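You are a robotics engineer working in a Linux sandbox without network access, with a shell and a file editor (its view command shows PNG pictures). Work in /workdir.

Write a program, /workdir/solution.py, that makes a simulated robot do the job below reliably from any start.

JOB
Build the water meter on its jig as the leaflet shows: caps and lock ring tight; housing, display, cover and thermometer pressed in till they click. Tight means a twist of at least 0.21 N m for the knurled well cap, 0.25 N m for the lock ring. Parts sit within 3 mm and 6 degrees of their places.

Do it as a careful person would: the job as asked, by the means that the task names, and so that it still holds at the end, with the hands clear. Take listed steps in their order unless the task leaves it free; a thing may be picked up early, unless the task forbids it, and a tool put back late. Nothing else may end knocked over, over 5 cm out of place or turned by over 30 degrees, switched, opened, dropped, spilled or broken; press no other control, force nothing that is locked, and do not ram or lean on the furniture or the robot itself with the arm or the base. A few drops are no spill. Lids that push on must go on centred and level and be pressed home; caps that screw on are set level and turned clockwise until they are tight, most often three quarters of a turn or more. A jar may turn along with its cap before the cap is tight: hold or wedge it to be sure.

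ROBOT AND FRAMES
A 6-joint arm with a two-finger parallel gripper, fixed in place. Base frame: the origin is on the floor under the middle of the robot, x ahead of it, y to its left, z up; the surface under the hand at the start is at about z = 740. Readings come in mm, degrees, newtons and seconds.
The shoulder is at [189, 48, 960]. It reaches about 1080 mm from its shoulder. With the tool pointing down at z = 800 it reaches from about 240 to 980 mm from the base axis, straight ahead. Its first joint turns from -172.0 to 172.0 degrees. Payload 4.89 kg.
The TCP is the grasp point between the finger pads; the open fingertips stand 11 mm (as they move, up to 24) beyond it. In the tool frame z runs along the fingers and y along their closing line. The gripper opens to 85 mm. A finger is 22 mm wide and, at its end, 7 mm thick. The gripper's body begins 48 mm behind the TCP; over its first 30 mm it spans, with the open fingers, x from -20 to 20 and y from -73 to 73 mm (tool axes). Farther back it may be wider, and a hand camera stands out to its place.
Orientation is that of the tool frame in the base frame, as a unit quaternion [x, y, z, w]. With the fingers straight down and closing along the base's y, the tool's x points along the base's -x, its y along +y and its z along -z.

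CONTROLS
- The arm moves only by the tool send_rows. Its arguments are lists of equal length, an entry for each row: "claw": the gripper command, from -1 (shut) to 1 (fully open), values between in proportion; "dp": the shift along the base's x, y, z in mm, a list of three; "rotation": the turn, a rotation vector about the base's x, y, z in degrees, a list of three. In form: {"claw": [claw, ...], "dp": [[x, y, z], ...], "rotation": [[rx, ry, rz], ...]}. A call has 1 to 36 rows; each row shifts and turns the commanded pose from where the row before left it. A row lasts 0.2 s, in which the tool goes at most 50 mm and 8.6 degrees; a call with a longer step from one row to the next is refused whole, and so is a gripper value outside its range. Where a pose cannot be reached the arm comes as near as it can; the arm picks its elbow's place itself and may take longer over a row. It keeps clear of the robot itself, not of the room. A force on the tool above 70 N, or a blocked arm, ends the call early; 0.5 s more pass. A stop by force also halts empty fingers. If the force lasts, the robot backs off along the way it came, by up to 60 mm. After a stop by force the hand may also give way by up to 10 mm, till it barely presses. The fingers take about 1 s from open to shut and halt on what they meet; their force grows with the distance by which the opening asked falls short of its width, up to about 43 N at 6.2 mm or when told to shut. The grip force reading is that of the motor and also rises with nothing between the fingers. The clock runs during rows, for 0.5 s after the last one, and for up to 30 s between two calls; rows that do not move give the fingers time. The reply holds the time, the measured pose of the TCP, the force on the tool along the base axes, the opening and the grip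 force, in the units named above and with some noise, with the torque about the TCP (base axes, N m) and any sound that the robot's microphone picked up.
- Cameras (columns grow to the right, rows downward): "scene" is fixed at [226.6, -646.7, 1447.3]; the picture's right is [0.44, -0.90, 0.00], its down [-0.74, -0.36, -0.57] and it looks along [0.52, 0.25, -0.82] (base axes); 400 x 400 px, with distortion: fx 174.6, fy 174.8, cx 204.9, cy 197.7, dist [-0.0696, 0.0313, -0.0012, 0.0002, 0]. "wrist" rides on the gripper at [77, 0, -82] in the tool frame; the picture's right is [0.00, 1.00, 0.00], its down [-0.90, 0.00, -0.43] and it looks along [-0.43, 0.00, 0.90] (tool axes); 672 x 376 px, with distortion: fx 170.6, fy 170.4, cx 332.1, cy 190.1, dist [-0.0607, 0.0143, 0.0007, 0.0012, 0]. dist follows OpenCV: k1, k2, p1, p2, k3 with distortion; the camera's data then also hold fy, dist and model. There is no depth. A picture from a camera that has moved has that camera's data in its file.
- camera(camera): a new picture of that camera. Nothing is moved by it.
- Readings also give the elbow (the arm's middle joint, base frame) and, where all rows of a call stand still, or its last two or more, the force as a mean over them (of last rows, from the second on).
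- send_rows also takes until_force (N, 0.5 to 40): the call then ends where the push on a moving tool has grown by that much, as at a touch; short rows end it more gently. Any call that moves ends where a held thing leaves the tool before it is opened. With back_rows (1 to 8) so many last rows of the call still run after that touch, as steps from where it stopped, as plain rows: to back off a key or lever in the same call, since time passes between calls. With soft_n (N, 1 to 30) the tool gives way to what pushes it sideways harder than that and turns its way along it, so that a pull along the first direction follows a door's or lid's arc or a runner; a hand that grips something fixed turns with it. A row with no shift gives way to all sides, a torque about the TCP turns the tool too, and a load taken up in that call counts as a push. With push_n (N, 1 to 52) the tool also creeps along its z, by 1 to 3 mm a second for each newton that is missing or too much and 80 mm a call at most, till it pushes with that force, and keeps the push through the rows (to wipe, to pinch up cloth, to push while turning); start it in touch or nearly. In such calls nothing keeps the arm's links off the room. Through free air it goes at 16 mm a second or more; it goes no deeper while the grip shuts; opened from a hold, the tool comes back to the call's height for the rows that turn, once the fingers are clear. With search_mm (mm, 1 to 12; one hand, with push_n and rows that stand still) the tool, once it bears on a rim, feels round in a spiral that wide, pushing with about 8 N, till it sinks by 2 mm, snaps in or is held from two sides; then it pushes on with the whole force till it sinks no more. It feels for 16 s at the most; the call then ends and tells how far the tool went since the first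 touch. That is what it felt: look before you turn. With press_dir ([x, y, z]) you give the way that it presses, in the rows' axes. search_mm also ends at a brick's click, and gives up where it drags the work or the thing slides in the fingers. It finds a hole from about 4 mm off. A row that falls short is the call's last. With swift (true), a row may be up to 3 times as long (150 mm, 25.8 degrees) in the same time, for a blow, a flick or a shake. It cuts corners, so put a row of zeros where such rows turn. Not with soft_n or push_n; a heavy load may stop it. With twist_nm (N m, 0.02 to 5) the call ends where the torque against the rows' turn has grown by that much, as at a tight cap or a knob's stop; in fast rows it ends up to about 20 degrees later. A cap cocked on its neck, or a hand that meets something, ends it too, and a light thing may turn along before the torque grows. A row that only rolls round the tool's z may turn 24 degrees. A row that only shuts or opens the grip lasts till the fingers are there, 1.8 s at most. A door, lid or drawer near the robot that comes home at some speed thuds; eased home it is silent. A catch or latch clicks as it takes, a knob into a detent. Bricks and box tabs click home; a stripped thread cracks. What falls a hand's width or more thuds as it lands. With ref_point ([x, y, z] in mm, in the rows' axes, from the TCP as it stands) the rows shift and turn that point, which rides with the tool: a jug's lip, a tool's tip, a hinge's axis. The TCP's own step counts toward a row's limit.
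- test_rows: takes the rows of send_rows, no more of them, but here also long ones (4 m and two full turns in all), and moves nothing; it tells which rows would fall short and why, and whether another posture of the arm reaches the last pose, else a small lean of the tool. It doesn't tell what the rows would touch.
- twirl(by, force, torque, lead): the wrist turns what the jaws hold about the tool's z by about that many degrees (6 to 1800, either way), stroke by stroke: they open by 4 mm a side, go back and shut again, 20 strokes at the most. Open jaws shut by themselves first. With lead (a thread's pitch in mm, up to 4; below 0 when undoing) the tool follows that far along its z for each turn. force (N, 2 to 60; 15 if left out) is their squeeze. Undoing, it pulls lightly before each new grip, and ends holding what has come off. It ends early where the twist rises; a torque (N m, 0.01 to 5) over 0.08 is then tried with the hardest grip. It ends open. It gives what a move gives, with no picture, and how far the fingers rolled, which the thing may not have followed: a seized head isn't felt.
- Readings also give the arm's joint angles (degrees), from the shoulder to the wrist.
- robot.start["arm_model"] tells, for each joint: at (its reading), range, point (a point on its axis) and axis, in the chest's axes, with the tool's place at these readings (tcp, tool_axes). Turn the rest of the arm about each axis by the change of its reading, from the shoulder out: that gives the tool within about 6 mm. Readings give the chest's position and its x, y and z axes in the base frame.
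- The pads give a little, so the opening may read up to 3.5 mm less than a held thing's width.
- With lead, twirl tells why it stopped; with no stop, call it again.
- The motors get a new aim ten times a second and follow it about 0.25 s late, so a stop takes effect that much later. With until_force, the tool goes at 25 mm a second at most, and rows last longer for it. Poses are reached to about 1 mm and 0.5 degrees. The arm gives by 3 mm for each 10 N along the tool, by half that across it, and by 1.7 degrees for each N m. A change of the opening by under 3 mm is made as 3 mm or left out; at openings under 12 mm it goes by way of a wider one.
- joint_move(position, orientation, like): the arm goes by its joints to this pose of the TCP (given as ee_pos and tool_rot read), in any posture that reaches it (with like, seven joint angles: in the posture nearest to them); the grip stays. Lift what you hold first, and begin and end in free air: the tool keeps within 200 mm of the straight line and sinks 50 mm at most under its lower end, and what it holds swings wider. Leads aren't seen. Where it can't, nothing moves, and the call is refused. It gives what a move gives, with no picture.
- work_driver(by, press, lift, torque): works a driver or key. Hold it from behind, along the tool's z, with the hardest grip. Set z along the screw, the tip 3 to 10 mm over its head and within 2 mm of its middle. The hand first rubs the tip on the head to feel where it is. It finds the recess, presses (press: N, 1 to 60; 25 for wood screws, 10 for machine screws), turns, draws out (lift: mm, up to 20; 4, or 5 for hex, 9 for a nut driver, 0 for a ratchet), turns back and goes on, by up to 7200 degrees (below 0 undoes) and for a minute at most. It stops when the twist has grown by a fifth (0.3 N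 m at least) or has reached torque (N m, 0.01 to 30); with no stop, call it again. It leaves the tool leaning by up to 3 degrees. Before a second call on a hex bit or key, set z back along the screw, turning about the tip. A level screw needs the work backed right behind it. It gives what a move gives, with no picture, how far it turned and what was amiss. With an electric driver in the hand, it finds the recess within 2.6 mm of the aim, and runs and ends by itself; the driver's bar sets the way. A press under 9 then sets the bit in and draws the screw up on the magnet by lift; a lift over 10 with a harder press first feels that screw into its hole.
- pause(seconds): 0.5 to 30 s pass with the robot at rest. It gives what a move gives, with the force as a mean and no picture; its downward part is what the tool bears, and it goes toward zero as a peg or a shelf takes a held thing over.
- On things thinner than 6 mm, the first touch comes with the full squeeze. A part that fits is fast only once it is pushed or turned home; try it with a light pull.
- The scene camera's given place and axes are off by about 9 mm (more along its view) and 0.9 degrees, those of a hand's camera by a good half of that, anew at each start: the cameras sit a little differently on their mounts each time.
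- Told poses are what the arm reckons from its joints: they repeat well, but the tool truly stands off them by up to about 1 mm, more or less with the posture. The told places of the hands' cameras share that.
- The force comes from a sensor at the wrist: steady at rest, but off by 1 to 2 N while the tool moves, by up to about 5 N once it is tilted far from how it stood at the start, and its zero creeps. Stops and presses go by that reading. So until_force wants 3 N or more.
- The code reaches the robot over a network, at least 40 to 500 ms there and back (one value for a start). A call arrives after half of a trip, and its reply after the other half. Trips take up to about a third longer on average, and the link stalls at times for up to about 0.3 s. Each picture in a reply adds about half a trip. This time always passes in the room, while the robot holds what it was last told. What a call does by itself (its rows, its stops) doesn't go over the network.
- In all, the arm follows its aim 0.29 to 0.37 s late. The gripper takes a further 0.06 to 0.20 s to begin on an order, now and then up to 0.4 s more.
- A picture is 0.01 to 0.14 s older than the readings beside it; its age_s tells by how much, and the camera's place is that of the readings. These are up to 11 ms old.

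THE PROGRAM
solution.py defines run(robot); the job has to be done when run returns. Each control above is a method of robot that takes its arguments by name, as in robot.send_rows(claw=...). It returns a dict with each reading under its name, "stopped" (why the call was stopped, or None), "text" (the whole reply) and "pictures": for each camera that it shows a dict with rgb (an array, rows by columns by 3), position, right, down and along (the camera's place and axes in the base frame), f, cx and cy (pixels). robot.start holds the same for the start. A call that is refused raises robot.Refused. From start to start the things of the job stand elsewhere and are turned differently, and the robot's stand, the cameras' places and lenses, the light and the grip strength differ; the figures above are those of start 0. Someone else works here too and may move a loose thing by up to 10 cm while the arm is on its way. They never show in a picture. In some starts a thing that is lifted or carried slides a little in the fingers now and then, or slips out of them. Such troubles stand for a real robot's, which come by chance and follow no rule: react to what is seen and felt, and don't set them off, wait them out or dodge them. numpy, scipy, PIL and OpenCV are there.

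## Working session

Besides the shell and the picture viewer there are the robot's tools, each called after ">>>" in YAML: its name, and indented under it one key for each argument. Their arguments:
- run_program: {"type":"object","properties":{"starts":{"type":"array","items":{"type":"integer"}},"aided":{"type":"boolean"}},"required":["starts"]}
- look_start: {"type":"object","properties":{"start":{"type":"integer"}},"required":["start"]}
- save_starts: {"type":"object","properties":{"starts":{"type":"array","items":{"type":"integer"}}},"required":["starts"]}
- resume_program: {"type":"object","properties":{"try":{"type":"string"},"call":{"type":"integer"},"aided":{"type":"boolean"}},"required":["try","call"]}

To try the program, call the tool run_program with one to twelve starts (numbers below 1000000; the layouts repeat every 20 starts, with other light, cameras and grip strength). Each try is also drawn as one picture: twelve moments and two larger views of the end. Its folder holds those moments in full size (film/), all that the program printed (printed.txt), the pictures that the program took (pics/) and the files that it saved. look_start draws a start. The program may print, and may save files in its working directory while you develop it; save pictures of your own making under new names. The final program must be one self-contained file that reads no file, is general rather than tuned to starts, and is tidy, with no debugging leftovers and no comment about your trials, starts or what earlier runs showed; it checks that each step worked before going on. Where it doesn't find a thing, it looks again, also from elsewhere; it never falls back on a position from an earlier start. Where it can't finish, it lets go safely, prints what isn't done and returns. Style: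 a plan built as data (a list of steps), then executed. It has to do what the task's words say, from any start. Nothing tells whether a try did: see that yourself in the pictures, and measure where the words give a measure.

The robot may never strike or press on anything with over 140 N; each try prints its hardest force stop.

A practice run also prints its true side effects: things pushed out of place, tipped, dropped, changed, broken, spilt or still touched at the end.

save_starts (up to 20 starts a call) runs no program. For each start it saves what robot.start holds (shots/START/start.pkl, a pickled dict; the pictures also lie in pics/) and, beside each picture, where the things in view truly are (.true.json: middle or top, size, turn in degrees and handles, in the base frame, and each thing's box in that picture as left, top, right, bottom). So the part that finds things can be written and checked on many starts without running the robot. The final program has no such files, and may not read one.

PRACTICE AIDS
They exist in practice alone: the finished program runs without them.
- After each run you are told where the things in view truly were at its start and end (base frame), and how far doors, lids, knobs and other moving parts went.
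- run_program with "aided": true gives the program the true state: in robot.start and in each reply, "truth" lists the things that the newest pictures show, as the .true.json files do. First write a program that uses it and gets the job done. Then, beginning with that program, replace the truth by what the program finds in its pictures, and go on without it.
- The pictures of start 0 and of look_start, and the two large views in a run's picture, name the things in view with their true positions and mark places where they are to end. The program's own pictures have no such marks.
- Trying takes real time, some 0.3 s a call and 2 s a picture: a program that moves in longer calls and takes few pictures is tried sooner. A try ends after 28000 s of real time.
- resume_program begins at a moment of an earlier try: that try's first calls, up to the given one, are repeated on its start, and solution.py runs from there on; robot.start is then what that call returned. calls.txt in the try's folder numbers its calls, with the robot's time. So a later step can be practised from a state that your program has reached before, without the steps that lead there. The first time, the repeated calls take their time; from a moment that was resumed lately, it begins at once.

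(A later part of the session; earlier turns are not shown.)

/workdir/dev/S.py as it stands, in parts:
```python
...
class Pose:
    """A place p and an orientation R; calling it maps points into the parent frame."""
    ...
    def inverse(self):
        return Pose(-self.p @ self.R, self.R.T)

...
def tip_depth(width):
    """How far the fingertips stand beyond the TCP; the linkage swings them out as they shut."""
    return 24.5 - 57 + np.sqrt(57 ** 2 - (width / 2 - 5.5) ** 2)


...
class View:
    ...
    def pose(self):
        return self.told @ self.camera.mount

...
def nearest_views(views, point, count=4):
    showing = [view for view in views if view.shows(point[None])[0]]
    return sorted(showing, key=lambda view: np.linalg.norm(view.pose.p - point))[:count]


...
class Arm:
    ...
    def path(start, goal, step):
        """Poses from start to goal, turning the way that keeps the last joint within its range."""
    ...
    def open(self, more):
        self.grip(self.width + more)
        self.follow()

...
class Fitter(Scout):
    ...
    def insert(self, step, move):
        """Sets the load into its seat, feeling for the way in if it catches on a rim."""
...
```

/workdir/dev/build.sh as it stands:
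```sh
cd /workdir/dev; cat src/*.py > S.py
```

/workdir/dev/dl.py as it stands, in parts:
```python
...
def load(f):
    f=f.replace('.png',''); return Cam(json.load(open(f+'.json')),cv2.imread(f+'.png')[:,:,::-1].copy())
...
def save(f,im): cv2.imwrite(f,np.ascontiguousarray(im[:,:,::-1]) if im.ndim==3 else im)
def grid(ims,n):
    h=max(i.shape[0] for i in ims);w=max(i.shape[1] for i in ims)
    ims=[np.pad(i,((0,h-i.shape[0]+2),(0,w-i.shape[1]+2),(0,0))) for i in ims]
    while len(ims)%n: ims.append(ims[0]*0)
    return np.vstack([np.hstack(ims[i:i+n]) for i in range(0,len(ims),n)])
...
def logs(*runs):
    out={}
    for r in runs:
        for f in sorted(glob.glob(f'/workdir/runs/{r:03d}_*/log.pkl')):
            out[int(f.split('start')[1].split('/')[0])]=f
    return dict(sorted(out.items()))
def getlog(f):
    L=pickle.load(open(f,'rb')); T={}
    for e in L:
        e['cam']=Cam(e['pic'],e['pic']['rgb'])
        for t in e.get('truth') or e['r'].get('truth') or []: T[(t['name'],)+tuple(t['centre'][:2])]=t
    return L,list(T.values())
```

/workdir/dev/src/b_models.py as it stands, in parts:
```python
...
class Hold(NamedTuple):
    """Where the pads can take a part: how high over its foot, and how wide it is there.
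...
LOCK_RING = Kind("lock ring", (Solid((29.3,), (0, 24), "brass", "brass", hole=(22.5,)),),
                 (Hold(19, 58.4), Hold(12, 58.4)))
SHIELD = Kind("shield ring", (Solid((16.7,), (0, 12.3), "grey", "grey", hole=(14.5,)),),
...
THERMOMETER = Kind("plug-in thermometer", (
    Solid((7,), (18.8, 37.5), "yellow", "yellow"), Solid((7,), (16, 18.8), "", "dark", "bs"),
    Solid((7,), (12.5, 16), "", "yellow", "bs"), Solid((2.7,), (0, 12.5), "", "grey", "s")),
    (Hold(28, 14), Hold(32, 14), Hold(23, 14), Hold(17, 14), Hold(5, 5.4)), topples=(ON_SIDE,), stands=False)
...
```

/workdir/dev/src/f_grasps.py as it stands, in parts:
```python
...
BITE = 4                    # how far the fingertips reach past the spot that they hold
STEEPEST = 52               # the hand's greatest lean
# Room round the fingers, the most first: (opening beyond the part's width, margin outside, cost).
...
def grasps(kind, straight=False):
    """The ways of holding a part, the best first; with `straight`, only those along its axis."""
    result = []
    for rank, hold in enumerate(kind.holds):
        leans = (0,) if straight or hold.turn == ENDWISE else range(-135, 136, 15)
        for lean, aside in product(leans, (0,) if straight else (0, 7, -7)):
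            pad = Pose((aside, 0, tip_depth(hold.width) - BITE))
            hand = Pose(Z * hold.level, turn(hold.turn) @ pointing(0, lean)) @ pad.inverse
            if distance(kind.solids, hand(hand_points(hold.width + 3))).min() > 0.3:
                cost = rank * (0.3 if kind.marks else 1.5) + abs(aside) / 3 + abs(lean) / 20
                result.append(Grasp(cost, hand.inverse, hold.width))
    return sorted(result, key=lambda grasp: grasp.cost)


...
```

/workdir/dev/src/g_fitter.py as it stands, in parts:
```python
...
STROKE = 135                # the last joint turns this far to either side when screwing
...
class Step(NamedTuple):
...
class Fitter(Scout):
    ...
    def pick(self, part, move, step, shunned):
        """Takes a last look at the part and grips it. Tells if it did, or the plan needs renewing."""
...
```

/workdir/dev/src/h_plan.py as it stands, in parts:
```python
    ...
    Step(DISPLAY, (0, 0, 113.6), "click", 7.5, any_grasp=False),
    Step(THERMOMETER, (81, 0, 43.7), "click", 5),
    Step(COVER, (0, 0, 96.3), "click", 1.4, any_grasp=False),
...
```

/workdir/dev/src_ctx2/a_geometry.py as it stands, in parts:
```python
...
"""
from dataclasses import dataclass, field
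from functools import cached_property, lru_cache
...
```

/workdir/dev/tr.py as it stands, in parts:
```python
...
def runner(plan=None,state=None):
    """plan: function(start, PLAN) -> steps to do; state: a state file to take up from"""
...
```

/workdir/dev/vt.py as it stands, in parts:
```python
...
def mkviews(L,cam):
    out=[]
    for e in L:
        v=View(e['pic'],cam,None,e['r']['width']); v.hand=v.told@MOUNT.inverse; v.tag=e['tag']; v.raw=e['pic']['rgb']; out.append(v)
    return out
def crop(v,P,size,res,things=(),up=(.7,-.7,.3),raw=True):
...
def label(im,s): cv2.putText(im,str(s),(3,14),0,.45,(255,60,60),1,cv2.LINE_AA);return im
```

```bash
cd /workdir/dev; cat src/g_fitter.py; cat rv.py t6.py
```

```text
# ---------------------------------------------------------------- looking about

HEADROOM = 14               # kept under the hand and its load on the way
TALLEST = 62                # no loose part is taller

# Places of the camera in the jig's frame, each with the hand's turn and tilt.
OVERVIEWS = ((0, -110, 350), (-150, -150, 350), (150, -150, 350))
JIG_VIEWS = ((50, -50, 185, 60, 0), (60, -90, 140, 40, 30), (0, -10, 180, 0, 0),
             (-60, -90, 140, -40, 30), (-50, -50, 185, -60, 0))
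SWEEPS = (
    ((150, -180, 205, 0, 0), (350, -180, 205, 0, 0), (350, -30, 205, 0, 0), (150, -30, 205, 0, 0), *JIG_VIEWS,
     (-150, -30, 205, 0, 0), (-350, -30, 205, 0, 0), (-350, -180, 205, 0, 0), (-150, -180, 205, 0, 0)),
    (*((x, -190, 190, -70, 0) for x in (-450, -270, -90, 90, 270)),
     *((x, -10, 190, 70, 0) for x in (440, 270, 90, -90, -270))))
WHOLE_BENCH = Pose((0, -60, 0)), (520, 260)


class Scout:
    """Takes the hand about over the bench, and finds things there."""

    def __init__(self, robot):
        self.arm = Arm(robot)
        self.scene = None
        self.load = self.held = None        # the part in the hand, and its pose in the tool frame

    def needed_height(self, hand, relief, opening):
        """How high the hand has to be there to clear everything, also a part that has been moved."""
        points = [hand_points(round(width)) for width in (self.arm.width, opening)]
        if self.load:
            points.append(self.held(self.load.kind.points(3)))
        points = hand(np.vstack(points))
        return hand.p[2] - min(relief.gap(points, 20) - HEADROOM, points[:, 2].min() - BENCH_Z - TALLEST)

    def travel(self, goal, opening=None):
        """Goes straight up, over whatever is in the way, and straight down to the goal."""
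        arm, relief = self.arm, self.scene.relief()
        route = [arm.aim, *arm.path(arm.aim, goal, 30)]
        heights = maximum_filter([max(pose.p[2], self.needed_height(pose, relief, opening or arm.width))
                                  for pose in route], 3, mode="nearest")
        heights = np.minimum(np.maximum.accumulate(heights), np.maximum.accumulate(heights[::-1])[::-1])
        route = [Pose((*pose.p[:2], height), pose.R) for pose, height in zip(route, heights)]
        if heights[0] > arm.aim.p[2] + 3:
            arm.move(route[0])
        arm.opening = opening or arm.opening
        arm.move(*route[1:])
        if heights[-1] > goal.p[2] + 3:
            arm.move(goal)

    def look_from(self, x, y, z, yaw=0, tilt=0):
        """A picture from that place in the jig's frame, or from as near as the hand can get."""
        R = self.scene.frame.R @ pointing(90 + yaw, tilt)
        hand = Pose(self.scene.frame((x, y, z)) - R @ TOLD_MOUNT.p, R)
        relief = self.scene.relief()
        for _ in range(40):
            hand += Z * max(0, self.needed_height(hand, relief, 85) - hand.p[2])
            excess = Posture(hand).stretch - np.clip(Posture(hand).stretch, REACH[0] + 15, REACH[1] - 15)
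            if not excess:
                break
            hand -= (excess + np.sign(excess)) * unit((hand.p - SHOULDER) * (1, 1, 0))
        self.travel(hand, 85)
        return self.arm.look()

    def look_round(self, point):
        """Close pictures of a point from three sides."""
        spot = self.scene.frame.inverse(point)
        return [self.look_from(*(spot + turn(Z * yaw) @ (0, -65, 90)), yaw, 30) for yaw in (-70, 0, 70)]

    def take_bearings(self, kinds):
        """Finds the jig, the camera's true mount, the trays and the parts."""
        arm = self.arm
        pictures = arm.reading["pictures"]
        bench = find_bench([View(pictures["scene"], Camera()), View(pictures["wrist"], arm.wrist_camera)])
        self.scene = scene = Scene(bench @ Pose((0, -60, 0)))
        for place in OVERVIEWS:
            jig = find_jig([self.look_from(*place)], bench)
            if jig.score > FAIR / 2:
                break
        else:
            raise Trouble("the jig is not in sight")
        scene.jig.pose, views = jig.pose, []
        for sweep in SWEEPS:
            views += [self.look_from(*place) for place in sweep]
            calibrate(arm.wrist_camera, [scene.jig], views, (8, 6, 5, 4, 4, 3, 3, 2, 2, 1.5, 1))
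            if scene.find_furniture(views):
                break
        else:
            raise Trouble("the trays and the leaflet are not all in sight")
        calibrate(arm.wrist_camera, [scene.jig, *scene.trays], views, (2, 1.5, 1, 1))
        scene.parts = [Thing(kind) for kind in (*kinds, HOLDER)]
        self.search({*kinds, HOLDER}, views, scene.frame @ WHOLE_BENCH[0], WHOLE_BENCH[1])
        self.search_bench(kinds, SWEEPS[1:])

    def search(self, kinds, views, frame, half):
        """Finds lost parts: at once where they plainly stand in the pictures, else by a closer look."""
        scene = self.scene
        kinds = sorted((kind for kind in kinds if scene.lost(kind)), key=lambda kind: kind.name)
        finds = [find for kind in kinds if kind.stands for find in scene.upright_finds(kind, views, frame, half)]
        scene.assign(finds, SURE)
        for kind in filter(scene.lost, kinds):
            hints = [find for find in finds if find.kind is kind] + list(scene.toppled_finds(kind, views, frame, half))
            close = []
            for place in scene.leads(hints, 2 + len(scene.lost(kind))):
                if scene.lost(kind):
                    close += self.inspect(kind, place, self.look_round(place))
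                    scene.assign(close, SURE - 0.1)
            scene.assign(close, FAIR)

    def inspect(self, kind, place, views, half=(45, 45)):
        """All the ways in which the pictures may show a part near that place."""
        frame = Pose((*place[:2], BENCH_Z), self.scene.frame.R)
        upright = self.scene.upright_finds(kind, views, frame, half) if kind.stands else ()
        return [*upright, *self.scene.toppled_finds(kind, views, frame, half)]

    def search_bench(self, kinds, sweeps):
        for sweep in sweeps:
            if any(map(self.scene.lost, kinds)):
                views = [self.look_from(*place) for place in sweep]
                self.search(set(kinds), views, self.scene.frame @ WHOLE_BENCH[0], WHOLE_BENCH[1])


# ---------------------------------------------------------------- fitting parts

ATTEMPTS = 7
GENTLE = 4.5                # the jaws are asked for this much less than the part's width
STROKE = 135                # the last joint turns this far to either side when screwing
LEAD = 2 / 360              # the threads' advance per degree
SEATED = Slack((0.7, 0.7, 3), (2, 2, 2))


class Step(NamedTuple):
    kind: Kind
    seat: tuple                 # where the part's foot ends, in the jig's frame
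    fastening: str = ""         # "screw", "click", or nothing for a part that is just set in
    travel: float = 0           # how far the fastening takes it down from where it first rests
    twist: float = 0            # N m at which it counts as tight
    any_grasp: bool = True      # whether a leaning hand may fit it


class Fitter(Scout):
    """Fetches parts and fits them."""

    def seat(self, step):
        return self.scene.frame @ Pose(step.seat)

    def install(self, step):
        loose = [part for part in self.scene.parts if part.kind is step.kind and not part.seated]
        part, shunned = max(loose, key=lambda part: bool(part.pose)), []
        for _ in range(ATTEMPTS):
            try:
                self.free_hand()
                self.locate(part, step)
                if not self.is_in_seat(part.pose, step, step.travel):
                    self.insert(step, self.fetch(part, step, shunned))
                {"screw": self.screw, "click": self.click, "": self.let_go}[step.fastening](step)
                self.check(part, step)
                return
            except Trouble as trouble:
                print(f"{step.kind.name}: {trouble}")
        raise Trouble(f"the {step.kind.name} could not be fitted")

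    def is_in_seat(self, pose, step, above=0):
        offset = pose.p - self.seat(step).p
        return np.hypot(*offset[:2]) < 2.5 and -2.5 < offset[2] < above + 2.2 and pose.tilt < 6

    def sight_in_seat(self, part, step, views):
        return best_of(self.scene.judged(step.kind, self.seat(step) + Z * above, views, SEATED, part)
                       for above in {0, step.travel})

    def locate(self, part, step):
        """Looks for a lost part: in its seat, round its last place, then all over the bench."""
        scene, kind = self.scene, part.kind
        if not part.pose and part.last_seen is not None:
            place = np.r_[part.last_seen[:2], scene.relief().at(part.last_seen, 10) + 10]
            views = self.look_round(place)
            find = self.sight_in_seat(part, step, views)
            if find.score > SURE - 0.1 and self.is_in_seat(find.pose, step, step.travel):
                part.pose = find.pose
            scene.assign(self.inspect(kind, place, views), SURE - 0.1)
            self.search({kind}, views, Pose((*place[:2], BENCH_Z), scene.frame.R), (130, 130))
        if not part.pose:
            self.search_bench({kind}, SWEEPS)
        if not part.pose:
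            raise Trouble("it is nowhere in sight")

    def plan(self, part, step, shunned):
        """A move to the seat if there is one, else to a free spot from which to take it anew."""
        kind, relief = part.kind, self.scene.relief(part)
        starts = twins(kind, part.pose)
        move = best_move(grasps(kind, not step.any_grasp), starts, twins(kind, self.seat(step)), relief, shunned)
        if move.grasp:
            return move, True
        for goals in parking_poses(kind, self.scene.frame, relief):
            move = best_move(grasps(kind), starts, goals, relief, shunned)
            if move.grasp:
                return move, False
        part.lose()
        raise Trouble("there is no room to take it")

    def fetch(self, part, step, shunned):
        """Takes the part in a grasp that suits its seat. Gives the move that is planned for it."""
        for _ in range(5):
            move, to_seat = self.plan(part, step, shunned)
            if self.pick(part, move, step, shunned):
                if to_seat:
                    return move
                self.park(move.place.hand @ move.grasp.held)
        raise Trouble("no grasp suits its seat")

    def pick(self, part, move, step, shunned):
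        """Takes a last look at the part and grips it. Tells if it did, or the plan needs renewing."""
        arm, kind, hand, expected = self.arm, part.kind, move.pick.hand, part.pose
        up = unit(Z - hand.R[2, 1] * hand.R[:, 1])
        depth = expected(kind.points())[:, 2].max() - hand(hand_points(move.pick.opening))[:, 2].min()
        self.travel(hand + up * (depth + 18), move.pick.opening)
        slack = STANDING if expected.tilt < 1 else Slack((2, 2, 0.5), (1, 1, 4))
        find = self.scene.judged(kind, expected, [arm.look()], slack, part)
        if find.score < FAIR:
            part.lose()
            raise Trouble("it is not where it was")
        part.pose, change = find.pose, find.pose @ expected.inverse
        if np.linalg.norm(change(hand.p) - hand.p) > 3 or np.linalg.norm(turn_of(change.R)) > 8:
            return False
        hand = change @ hand
        arm.move(hand + up * (depth + 3))
        arm.feel(hand.p - arm.aim.p, 5, 4)
        reached = arm.pose.p[2] - hand.p[2] < 1.8
        if reached:
            arm.grip(max(0, move.grasp.width - GENTLE) if not step.fastening else 0)
        if not reached or abs(arm.width - move.grasp.width) > 2.5:
            arm.grip(move.pick.opening)
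            arm.move(hand + up * (depth + 18))
            shunned.append(hand.R)
            part.lose()
            raise Trouble("the fingers did not close on it" if reached else "something is in the fingers' way")
        self.load, part.pose = part, None
        self.held = move.grasp.held + (hand.p - arm.pose.p) @ hand.R * (1, 0, 1)
        self.held = self.sight_in_hand([0], Slack((1, 0.3, 0.1), (0, 0, 0))).pose
        return True

    def sight_in_hand(self, slides, slack, view=None):
        """The load's best fit, in the tool frame, from seeds that have slid down by so much."""
        view, kind = view or self.arm.look(), self.load.kind
        fingers = [(hand_solids(view.width)[:-2], view.hand)]
        poses = [fit(kind, view.hand @ self.held - Z * slide, [view], slack._replace(axes=view.hand.R), cover=fingers)
                 for slide in slides]
        return best_of(Find(match(kind, pose, [view], fingers) - 0.01 * slide, kind, view.hand.inverse @ pose)
                       for pose, slide in zip(poses, slides))

    def lower(self, goal):
        """Brings the load over its goal, sees how it lies in the fingers and feels it down."""
        arm, kind = self.arm, self.load.kind
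        below = self.scene.relief().at(level_grid(Pose(goal.p), (kind.radius + 3,) * 2, 2), 1).max()
        lift = max(0, below - goal(kind.points())[:, 2].min()) + 3
        self.travel(goal @ self.held.inverse + Z * (lift + 14))
        view = arm.look()
        slid = self.sight_in_hand([0, 3, 6, 9], Slack((0.3, 0.3, 3), (0, 0, 0)), view)
        turned = self.sight_in_hand([0, 3, 6, 9], Slack((2, 0.3, 3), (0, 10, 0)), view)
        self.held = best_of((slid, turned.doubted(0.8))).pose
        arm.move(goal @ self.held.inverse + Z * lift)
        if not arm.feel(-Z * (lift + 5)):
            raise Trouble("nothing was felt where it should rest")

    def load_height(self, goal):
        return (self.arm.pose @ self.held).p[2] - goal.p[2]

    def insert(self, step, move):
        """Sets the load into its seat, feeling for the way in if it catches on a rim."""
        arm, goal = self.arm, move.place.hand @ move.grasp.held
        self.leeway = move.place.opening - move.grasp.width
        arm.clicked = False
        self.lower(goal)
        for force, options in ((6, {"soft_n": 1}), (8, {"search_mm": 4}), (6, {"soft_n": 1})):
            if self.load_height(goal) > step.travel + 1.5:
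                arm.push(force, 12, **options)
        if self.load_height(goal) > step.travel + 2.2:
            raise Trouble("it does not go in")

    def park(self, goal):
        self.leeway = 14
        self.lower(goal)
        part = self.load
        self.let_go()
        part.lose()
        self.scene.assign(self.inspect(part.kind, part.last_seen, self.look_round(part.last_seen)), FAIR)
        if not part.pose:
            raise Trouble("it did not stay where it was set down")

    def let_go(self, step=None):
        arm = self.arm
        if self.load:
            if arm.reading["ft_force"][2] - arm.idle_force > 4:
                arm.push(2)
            self.load.pose, self.load = arm.pose @ self.held, None
            arm.open(self.leeway)

    def free_hand(self):
        """After a failure: parks a part that is still held, or notes where it was lost."""
        part, arm = self.load, self.arm
        if part and arm.width > arm.opening + 2.5:
            relief = self.scene.relief()
            for goals in parking_poses(part.kind, self.scene.frame, relief):
                hand = best_stance(Grasp(0, self.held, round(arm.width)), goals, relief).hand
                if hand:
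                    return self.park(hand @ self.held)
            raise Trouble("there is no room to set it down")
        if part:
            part.last_seen, self.load = (arm.pose @ self.held).p, None

    def screw(self, step):
        """Turns a cap or ring clockwise, stroke by stroke, until it is tight."""
        arm, seat, hold = self.arm, self.seat(step), step.kind.holds[0]
        holding, left = bool(self.load), step.travel
        if holding:
            arm.push(5, soft_n=1)
            self.load.pose, self.load = seat + Z * left, None
        for stroke in range(8):
            if stroke or not holding:
                hand = seat + Z * (left + hold.level - BITE + tip_depth(hold.width))
                hand.R = pointing(Posture(Pose(hand.p, FINGERS_DOWN)).swing + STROKE)
                if not stroke:
                    self.travel(hand, hold.width + 9)
                arm.move(hand)
                arm.grip(0)
            try:
                start, roll = arm.aim, arm.roll
                stopped = arm.send([start.turned(-Z * angle, seat.p) - Z * min(left, angle * LEAD)
                                    for angle in np.arange(7.9, STROKE - roll, 7.9)], twist_nm=0.2)
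                left = max(0, left - (arm.roll - roll) * LEAD)
                if stopped and self.tighten(step, seat):
                    return
            finally:
                arm.open(9)
        raise Trouble("it does not get tight")

    def tighten(self, step, seat):
        """Turns on in small steps. Tells whether it bore well over the twist that is asked for."""
        arm, twists = self.arm, []
        for _ in range(12):
            arm.send([arm.aim.turned(-Z * 2.5, seat.p)] * 3)
            twists.append(arm.reading["ft_torque"][2])
            if min(twists[-2:]) > 1.7 * step.twist:
                break
        return max(twists) > 1.2 * step.twist

    def click(self, step):
        """Presses a part home: while holding it, and if that is not enough, from above."""
        arm, top = self.arm, step.kind.solids[0]
        if self.load:
            self.press((14, 22, 28, 34))
            self.let_go()
        if not arm.clicked:
            opening = 2 * top.half[-1] - 8
            hand = Pose(self.seat(step)(Z * (top.z[1] + tip_depth(opening))), self.scene.frame.R @ pointing(180))
            self.travel(hand + Z * (step.travel + 10), opening)
            arm.feel(-Z * (step.travel + 14))
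            self.press((25, 35, 45, 52))
            arm.push(2)
        if not arm.clicked:
            print(f"{step.kind.name}: no click was heard")

    def press(self, forces):
        for force in forces:
            if not self.arm.clicked:
                self.arm.push(force)

    def check(self, part, step):
        """Looks whether the part sits in its place; if it doesn't seem to, again from three sides."""
        self.arm.move(self.arm.aim + Z * 45)
        find = self.sight_in_seat(part, step, [self.arm.look()])
        if find.score < FAIR or not self.is_in_seat(find.pose, step):
            find = self.sight_in_seat(part, step, self.look_round(part.middle))
        if find.score < FAIR / 2:
            part.lose()
            raise Trouble("it is not in its seat")
        part.pose = find.pose
        if not self.is_in_seat(find.pose, step):
            raise Trouble("it does not sit right")
        part.pose, part.seated = self.seat(step), True

    def stand_clear(self):
        self.free_hand()
        R = self.scene.frame.R @ pointing(90)
        self.travel(Pose(self.scene.frame((0, -200, 260)), R), 85)
"""views of a try: load(run,start) -> dict n->View ; CLI: rv.py run start size n:kind ... (crops with the logged fits)"""
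from vt import *
import sys,glob,json,re
KN={k.name:k for k in vars(S).values() if isinstance(k,Kind)}
def folder(run,start): return glob.glob(f'/workdir/runs/{int(run):03d}_start{start}')[0]
class Try:
    def __init__(s,run,start):
        s.d=folder(run,start); m=pickle.load(open(s.d+'/meta.pkl','rb')); s.cam=Camera(); s.cam.mount=Pose(*m['mount']); s.meta={e['n']:e for e in m['meta']}; s.jig=Pose(*m['jig'])
        s.files=sorted(f for f in glob.glob(s.d+'/pics/*_wrist.png') if not f.endswith('/000_wrist.png')); s.files.sort(key=lambda f:int(f.split('/')[-1].split('_')[0]))
        s.files=dict(zip(sorted(s.meta),s.files[-len(s.meta):] if len(s.files)>len(s.meta)+3 else s.files))
    def view(s,n):
        f=s.files[n]; d=json.load(open(f[:-3]+'json')); d['rgb']=cv2.imread(f)[:,:,::-1].copy()
        v=View(d,s.cam,None,s.meta[n]['width']); v.hand=v.told@TOLD_MOUNT.inverse; v.raw=d['rgb']; v.tag=s.meta[n]['tag']; v.n=n; return v
    def scene(s,k=0):
        import tr
        class F: pass
        F.arm=F(); F.arm.wrist_camera=Camera(); tr.restore(S,F,sorted(glob.glob(s.d+'/state_*.pkl'))[k]); return F.scene
    def crop(s,n,size=100,px=220):
        v=s.view(n); fits=[(KN[k],Pose(p,R) if base else v.hand@Pose(p,R)) for k,p,R,base in s.meta[n]['fits'][:1]]
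        P=fits[0][1](Z*fits[0][0].height/2) if fits else v.hand((0,0,60))
        return label(crop(v,P,size,size/px,fits,up=Z),f'{n} {v.tag}')
if __name__=='__main__':
    t=Try(*sys.argv[1:3]); pat=sys.argv[4]
    ns=[n for n,e in t.meta.items() if re.search(pat,f'#{n} '+e['tag'])]
    size=float(sys.argv[3])
    ims=[t.crop(n,size) if size else label(t.view(n).raw.copy(),f'{n} {t.meta[n]["tag"]}') for n in ns]
    dl.save('a.png',dl.grid(ims,min(len(ims),6 if size else 2)))
"""offline planner test on truth poses"""
from vt import *
import time,sys
from scipy.spatial.transform import Rotation as Rot
KN={s.kind.name:s.kind for s in PLAN}
class Old:
    def __init__(s,*a): pass
class U(pickle.Unpickler):
    def find_class(s,m,n): return Old if n in('Scene','Thing','Kind') else super().find_class(m,n)
for s in dl.logs(7,8):
    if len(sys.argv)>1 and str(s) not in sys.argv[1:]: continue
    old,cam=U(open(f'scene_{s}.pk','rb')).load(); L,T=dl.getlog(dl.logs(7,8)[s])
    sc=Scene(old.jig.pose); sc.trays=[Thing(k,t.pose) for k,t in zip((WHITE_TRAY,DARK_TRAY),old.trays)]
    sc.fixtures=[Thing(LEAFLET,old.fixtures[0].pose@Pose(X*a)) for a in(-60,60)]
    for t in old.parts:
        k=KN.get(t.kind.name,HOLDER); p=t.pose
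        ts=[x for x in T if x['name']==k.name]
        if len(ts)==1 and k in(CAP,CELL): ts=[]
        if len(ts)==2 and k is CELL: ts=[ts[sum(q.kind is CELL for q in sc.parts)]]
        if ts and k is CELL and ts[0]['tilt']>80: p=Pose((*ts[0]['centre'][:2],744))@CELL.resting(ON_SIDE)
        elif ts and (p is None or min(np.linalg.norm(x['centre']-p(Z*k.height/2)) for x in ts)>4 or (p.tilt>20 and ts[0]['tilt']<3)):
            p=Pose((*ts[-1]['centre'][:2],ts[-1]['foot_top_z'][0]))
        sc.parts.append(Thing(k,p))
        if k.stand: sc.fixtures.append(Thing(Kind('stand',(k.stand,)),p))
    f=Fitter.__new__(Fitter); f.scene=sc; out=[]; t00=time.time()
    for st in PLAN:
        part=[p for p in sc.parts if p.kind is st.kind and not p.seated][0]; txt=''
        for _ in range(3):
            t0=time.time()
            try: m,ok=f.plan(part,st,[])
            except Trouble as e: txt+=' NONE'; break
            lean=lambda h:round(angle_between(h.R[:,2],-Z)); yaw=lambda h: round(wrap(yaw_and_lean(h.R)[0]+45))
            if m.cost>3.5 or not ok or txt: txt+=f' [{"" if ok else "PARK "}c{m.cost:.1f} g{m.grasp.cost:.1f} lean{lean(m.pick.hand)}/{lean(m.place.hand)} yaw{yaw(m.pick.hand)}/{yaw(m.place.hand)} +{m.pick.opening-m.grasp.width:.0f}/{m.place.opening-m.grasp.width:.0f} {time.time()-t0:.1f}s]'
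            if ok: break
            part.pose=m.place.hand@m.grasp.held
        if txt: out.append(st.kind.name.split()[-1]+txt)
        part.pose=f.seat(st); part.seated=True
    print(s,round(time.time()-t00),'s',*out,sep=' | ',flush=True)
```

```bash
cd /workdir/dev; python - <<'E'
import re
def sub(f,a,b):
    s=open('src/'+f).read(); assert a in s,(f,a); open('src/'+f,'w').write(s.replace(a,b))
sub('h_plan.py','Step(THERMOMETER, (81, 0, 43.7), "click", 5)','Step(THERMOMETER, (81.2, 0, 44.5), "click", 1.3)')
sub('b_models.py','(Hold(19, 58.4), Hold(12, 58.4))','(Hold(20, 58.4), Hold(12, 58.4))')
sub('g_fitter.py','np.arange(7.9, STROKE - roll, 7.9)','np.arange(15, STROKE + 5 - roll, 15)')
sub('g_fitter.py','''        self.load = self.held = None        # the part in the hand, and its pose in the tool frame
''','''        self.load = self.held = None        # the part in the hand, and its pose in the tool frame
        self.leeway = 0                     # how much the fingers may open where they set it down
''')
sub('g_fitter.py','self.pick(part, move, step, shunned)','self.pick(part, move, step, shunned)')
sub('a_geometry.py','import dataclass, field','import dataclass')
E
sh build.sh; cat vt.py | head -40; python t6.py 17 14 0 13
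```

```text
import S, dl, numpy as np, cv2, pickle
from S import *
np.set_printoptions(precision=2,suppress=True,linewidth=170)
MOUNT=Pose((77,0,-82),Rotation.from_matrix(np.array([[0,1,0],[-.9028,0,-.43],[-.43,0,.9028]]).T).as_matrix())
def mkviews(L,cam):
    out=[]
    for e in L:
        v=View(e['pic'],cam,None,e['r']['width']); v.hand=v.told@MOUNT.inverse; v.tag=e['tag']; v.raw=e['pic']['rgb']; out.append(v)
    return out
def crop(v,P,size,res,things=(),up=(.7,-.7,.3),raw=True):
    P=np.array(P,float);d=unit(P-v.pose.p);u=unit(np.cross(d,up));w=np.cross(d,u)
    a,b=np.meshgrid(np.arange(-size/2,size/2,res),np.arange(-size/2,size/2,res))
    im=v.sample(v.raw if hasattr(v,'raw') else (v.rgb*255).astype(np.uint8),v.project(P+a[...,None]*u+b[...,None]*w),cv2.INTER_CUBIC).copy()
    for kind,pose in things:
        pts=pose(outline(kind.solids,pose.inverse(v.pose.p),1.5)[0]);r=pts-v.pose.p;q=v.pose.p+r*(((P-v.pose.p)@d)/(r@d))[:,None]-P
        for x,y in zip((q@u+size/2)/res,(q@w+size/2)/res):
            if 0<=x<im.shape[1]-1 and 0<=y<im.shape[0]-1: im[int(y+.5),int(x+.5)]=(0,255,0) if kind.solids[0].top!='green' else (255,0,255)
    return im
def label(im,s): cv2.putText(im,str(s),(3,14),0,.45,(255,60,60),1,cv2.LINE_AA);return im
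0 | 24 | s | thermometer [PARK c25.7 g9.8 lean32/30 yaw-71/70 +2/14 12.1s] [c12.8 g4.6 lean45/45 yaw70/-59 +14/10 1.9s]
13 | 18 | s | magnet [c4.4 g2.3 lean0/0 yaw0/0 +10/10 1.4s] | ring [c6.5 g0.0 lean0/0 yaw-90/0 +7/7 2.5s] | thermometer [PARK c20.7 g12.8 lean1/0 yaw-109/70 +5/14 7.8s] [c12.6 g4.6 lean45/45 yaw70/60 +14/10 1.7s]
14 | 7 | s | block [c4.1 g0.9 lean0/0 yaw16/0 +7/14 0.3s] | thermometer [c12.7 g4.6 lean51/45 yaw-101/60 +14/14 1.7s]
17 | 13 | s | thermometer NONE
```

```bash
cd /workdir/dev; cat > t8.py <<'E'
from vt import *
import sys
class Old:
    def __init__(s,*a): pass
class U(pickle.Unpickler):
    def find_class(s,m,n): return Old if n in('Scene','Thing','Kind') else super().find_class(m,n)
ims=[]
for s in map(int,sys.argv[1:]):
    old,cam=U(open(f'scene_{s}.pk','rb')).load(); L,T=dl.getlog(dl.logs(7,8)[s])
    t=[t for t in old.parts if 'plug' in t.kind.name][0]; tr=old.trays[0].pose
    print(s,[ (x['centre'],x['foot_top_z'],x['yaw'],x['tilt']) for x in T if 'plug' in x['name']])
    q=tr.inverse@t.pose; print('in tray',q.p,q.R[:,2],t.pose.tilt, 'frame',old.jig.pose.inverse(t.pose.p))
    for p in old.parts:
        if p.pose and np.linalg.norm(p.pose.p-t.pose.p)<90: print('  ',p.kind.name,tr.inverse(p.pose.p),p.pose.yaw-tr.yaw)
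    V=mkviews(L,cam); P=t.pose(Z*19)
    for v in nearest_views(V,P,4): ims.append(label(crop(v,P,130,.5,[(THERMOMETER,t.pose)]),s))
dl.save('a.png',dl.grid(ims,4))
E
python t8.py 17 0 13 14
```

```text
17 [([280.0, -262.0, 753.0], [744.0, 762.0], -143.0, 96)]
in tray [-140.53 -111.02   12.7 ] [ 0.98 -0.19 -0.05] 92.75381814458959 frame [ 154.25 -174.46   12.98]
   lithium cell [-91.7  -58.23   3.69] -3.0945924614371734
   lithium cell [-91.7  -58.23   3.69] -3.0945924614371734
   plug-in thermometer [-140.53 -111.02   12.7 ] 169.28953144328767
   thermometer holder [-89.66 -84.31   3.69] -3.0956453531505588
0 [([360.0, -382.0, 751.0], [744.0, 758.0], -32.0, 90)]
in tray [ -90.61 -104.53   11.32] [-0.94 -0.34 -0.03] 91.82861967923166 frame [ 219.28 -179.22   11.46]
   plug-in thermometer [ -90.61 -104.53   11.32] 20.12096051650674
   thermometer holder [-89.59 -84.09   3.52] 0.815975408775131
13 [([272.0, -490.0, 751.0], [744.0, 758.0], 53.0, 90)]
in tray [  84.07 -110.68   10.55] [ 0.97 -0.26 -0.01] 90.52401088598435 frame [ 371.09 -165.27   10.84]
   meter circuit board [ 75.29 -60.14  13.07] 179.92034574801673
   display block [  30.71 -144.12    0.86] 73.06427757699069
   plug-in thermometer [  84.07 -110.68   10.55] 164.51175426985887
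14 [([410.0, -332.0, 753.0], [744.0, 762.0], -146.0, 96)]
in tray [-138.84  -48.88   14.27] [ 0.99 -0.12 -0.11] 96.03291387600693 frame [161.17 -81.78  14.48]
   lithium cell [-174.26  -69.02    0.73] 4.133960625584763
   lithium cell [-106.39  -91.8     4.73] 4.134972504013831
   plug-in thermometer [-138.84  -48.88   14.27] 173.34595178517478
   thermometer holder [-89.89 -84.05   4.73] 4.143179480421679
```

View /workdir/dev/a.png

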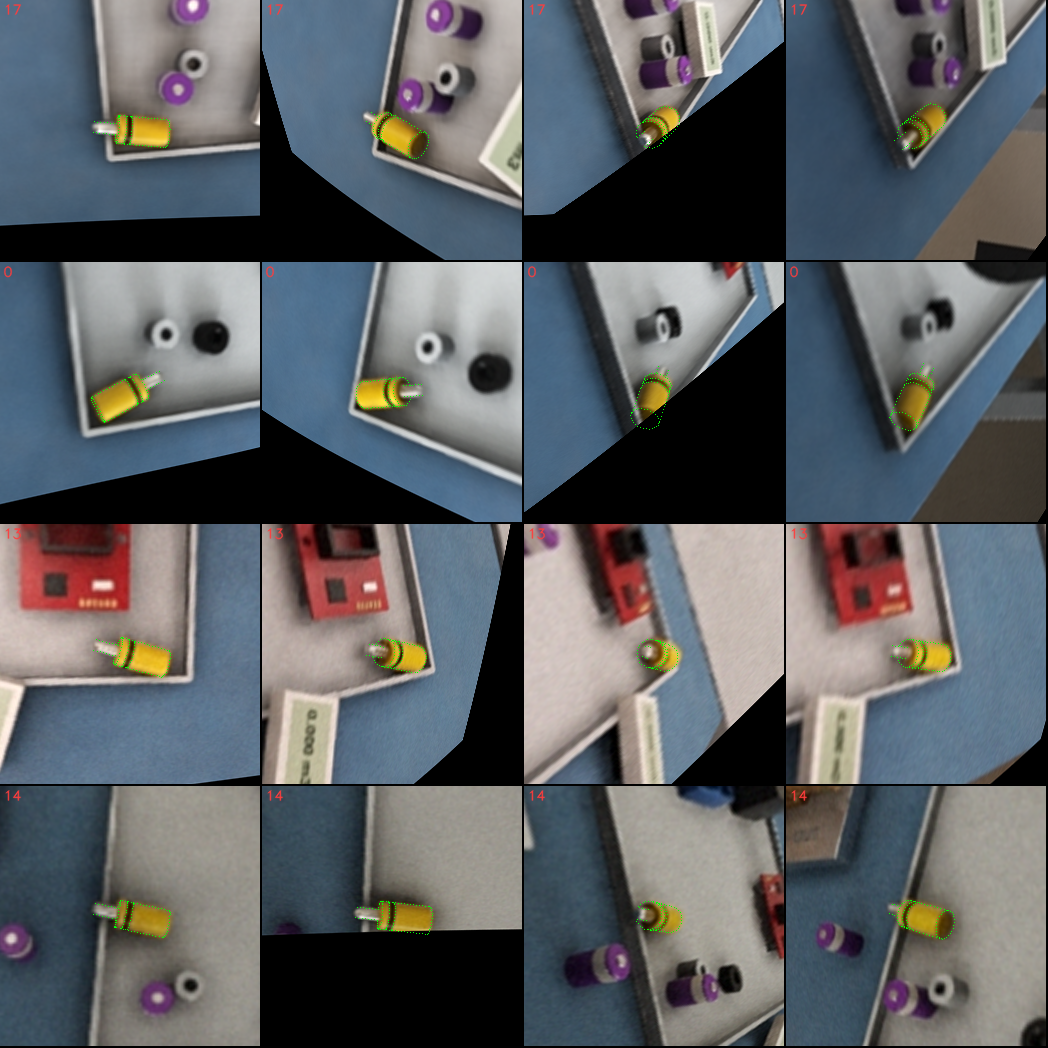

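```bash
cd /workdir/dev; python - <<'E'
def sub(f,a,b):
    s=open('src/'+f).read(); assert a in s,(f,a); open('src/'+f,'w').write(s.replace(a,b))
sub('f_grasps.py','''        for lean, aside in product(leans, (0,) if straight else (0, 7, -7)):
            pad = Pose((aside, 0, tip_depth(hold.width) - BITE))''','''        for lean, (aside, bite, penalty) in product(leans, PAD_SPOTS[:1] if straight else PAD_SPOTS):
            pad = Pose((aside, 0, tip_depth(hold.width) - bite))''')
sub('f_grasps.py','abs(aside) / 3 + abs(lean) / 20','penalty + abs(lean) / 20')
sub('f_grasps.py','''STEEPEST = 52 ''','''# Where that spot may lie on the pads: (how far aside, how far from the tips, cost).
PAD_SPOTS = ((0, BITE, 0), (7, BITE, 2.3), (-7, BITE, 2.3), (0, 1, 9))
STEEPEST = 52 ''')
E
sh build.sh; python t6.py 17 0 13
```

```text
0 | 25 | s | thermometer [PARK c21.1 g16.5 lean15/0 yaw-71/70 +10/14 13.3s] [c12.8 g4.5 lean45/45 yaw70/-59 +14/10 2.2s]
13 | 18 | s | magnet [c4.3 g2.3 lean0/0 yaw0/0 +10/10 1.6s] | ring [c6.5 g0.0 lean0/0 yaw-90/0 +7/7 1.9s] | thermometer [PARK c20.6 g12.8 lean1/0 yaw-109/70 +5/14 8.3s] [c12.6 g4.5 lean45/45 yaw70/60 +14/10 1.6s]
17 | 14 | s | thermometer [PARK c17.2 g13.5 lean15/0 yaw-97/70 +14/14 9.0s] [c11.9 g4.5 lean45/45 yaw70/60 +14/14 1.1s]
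```

```bash
cd /workdir; cat > solution.py <<'E'
import sys
sys.path.insert(0, "/workdir/dev")
import tr
run = tr.runner()
E
```

```text
(no output)
```

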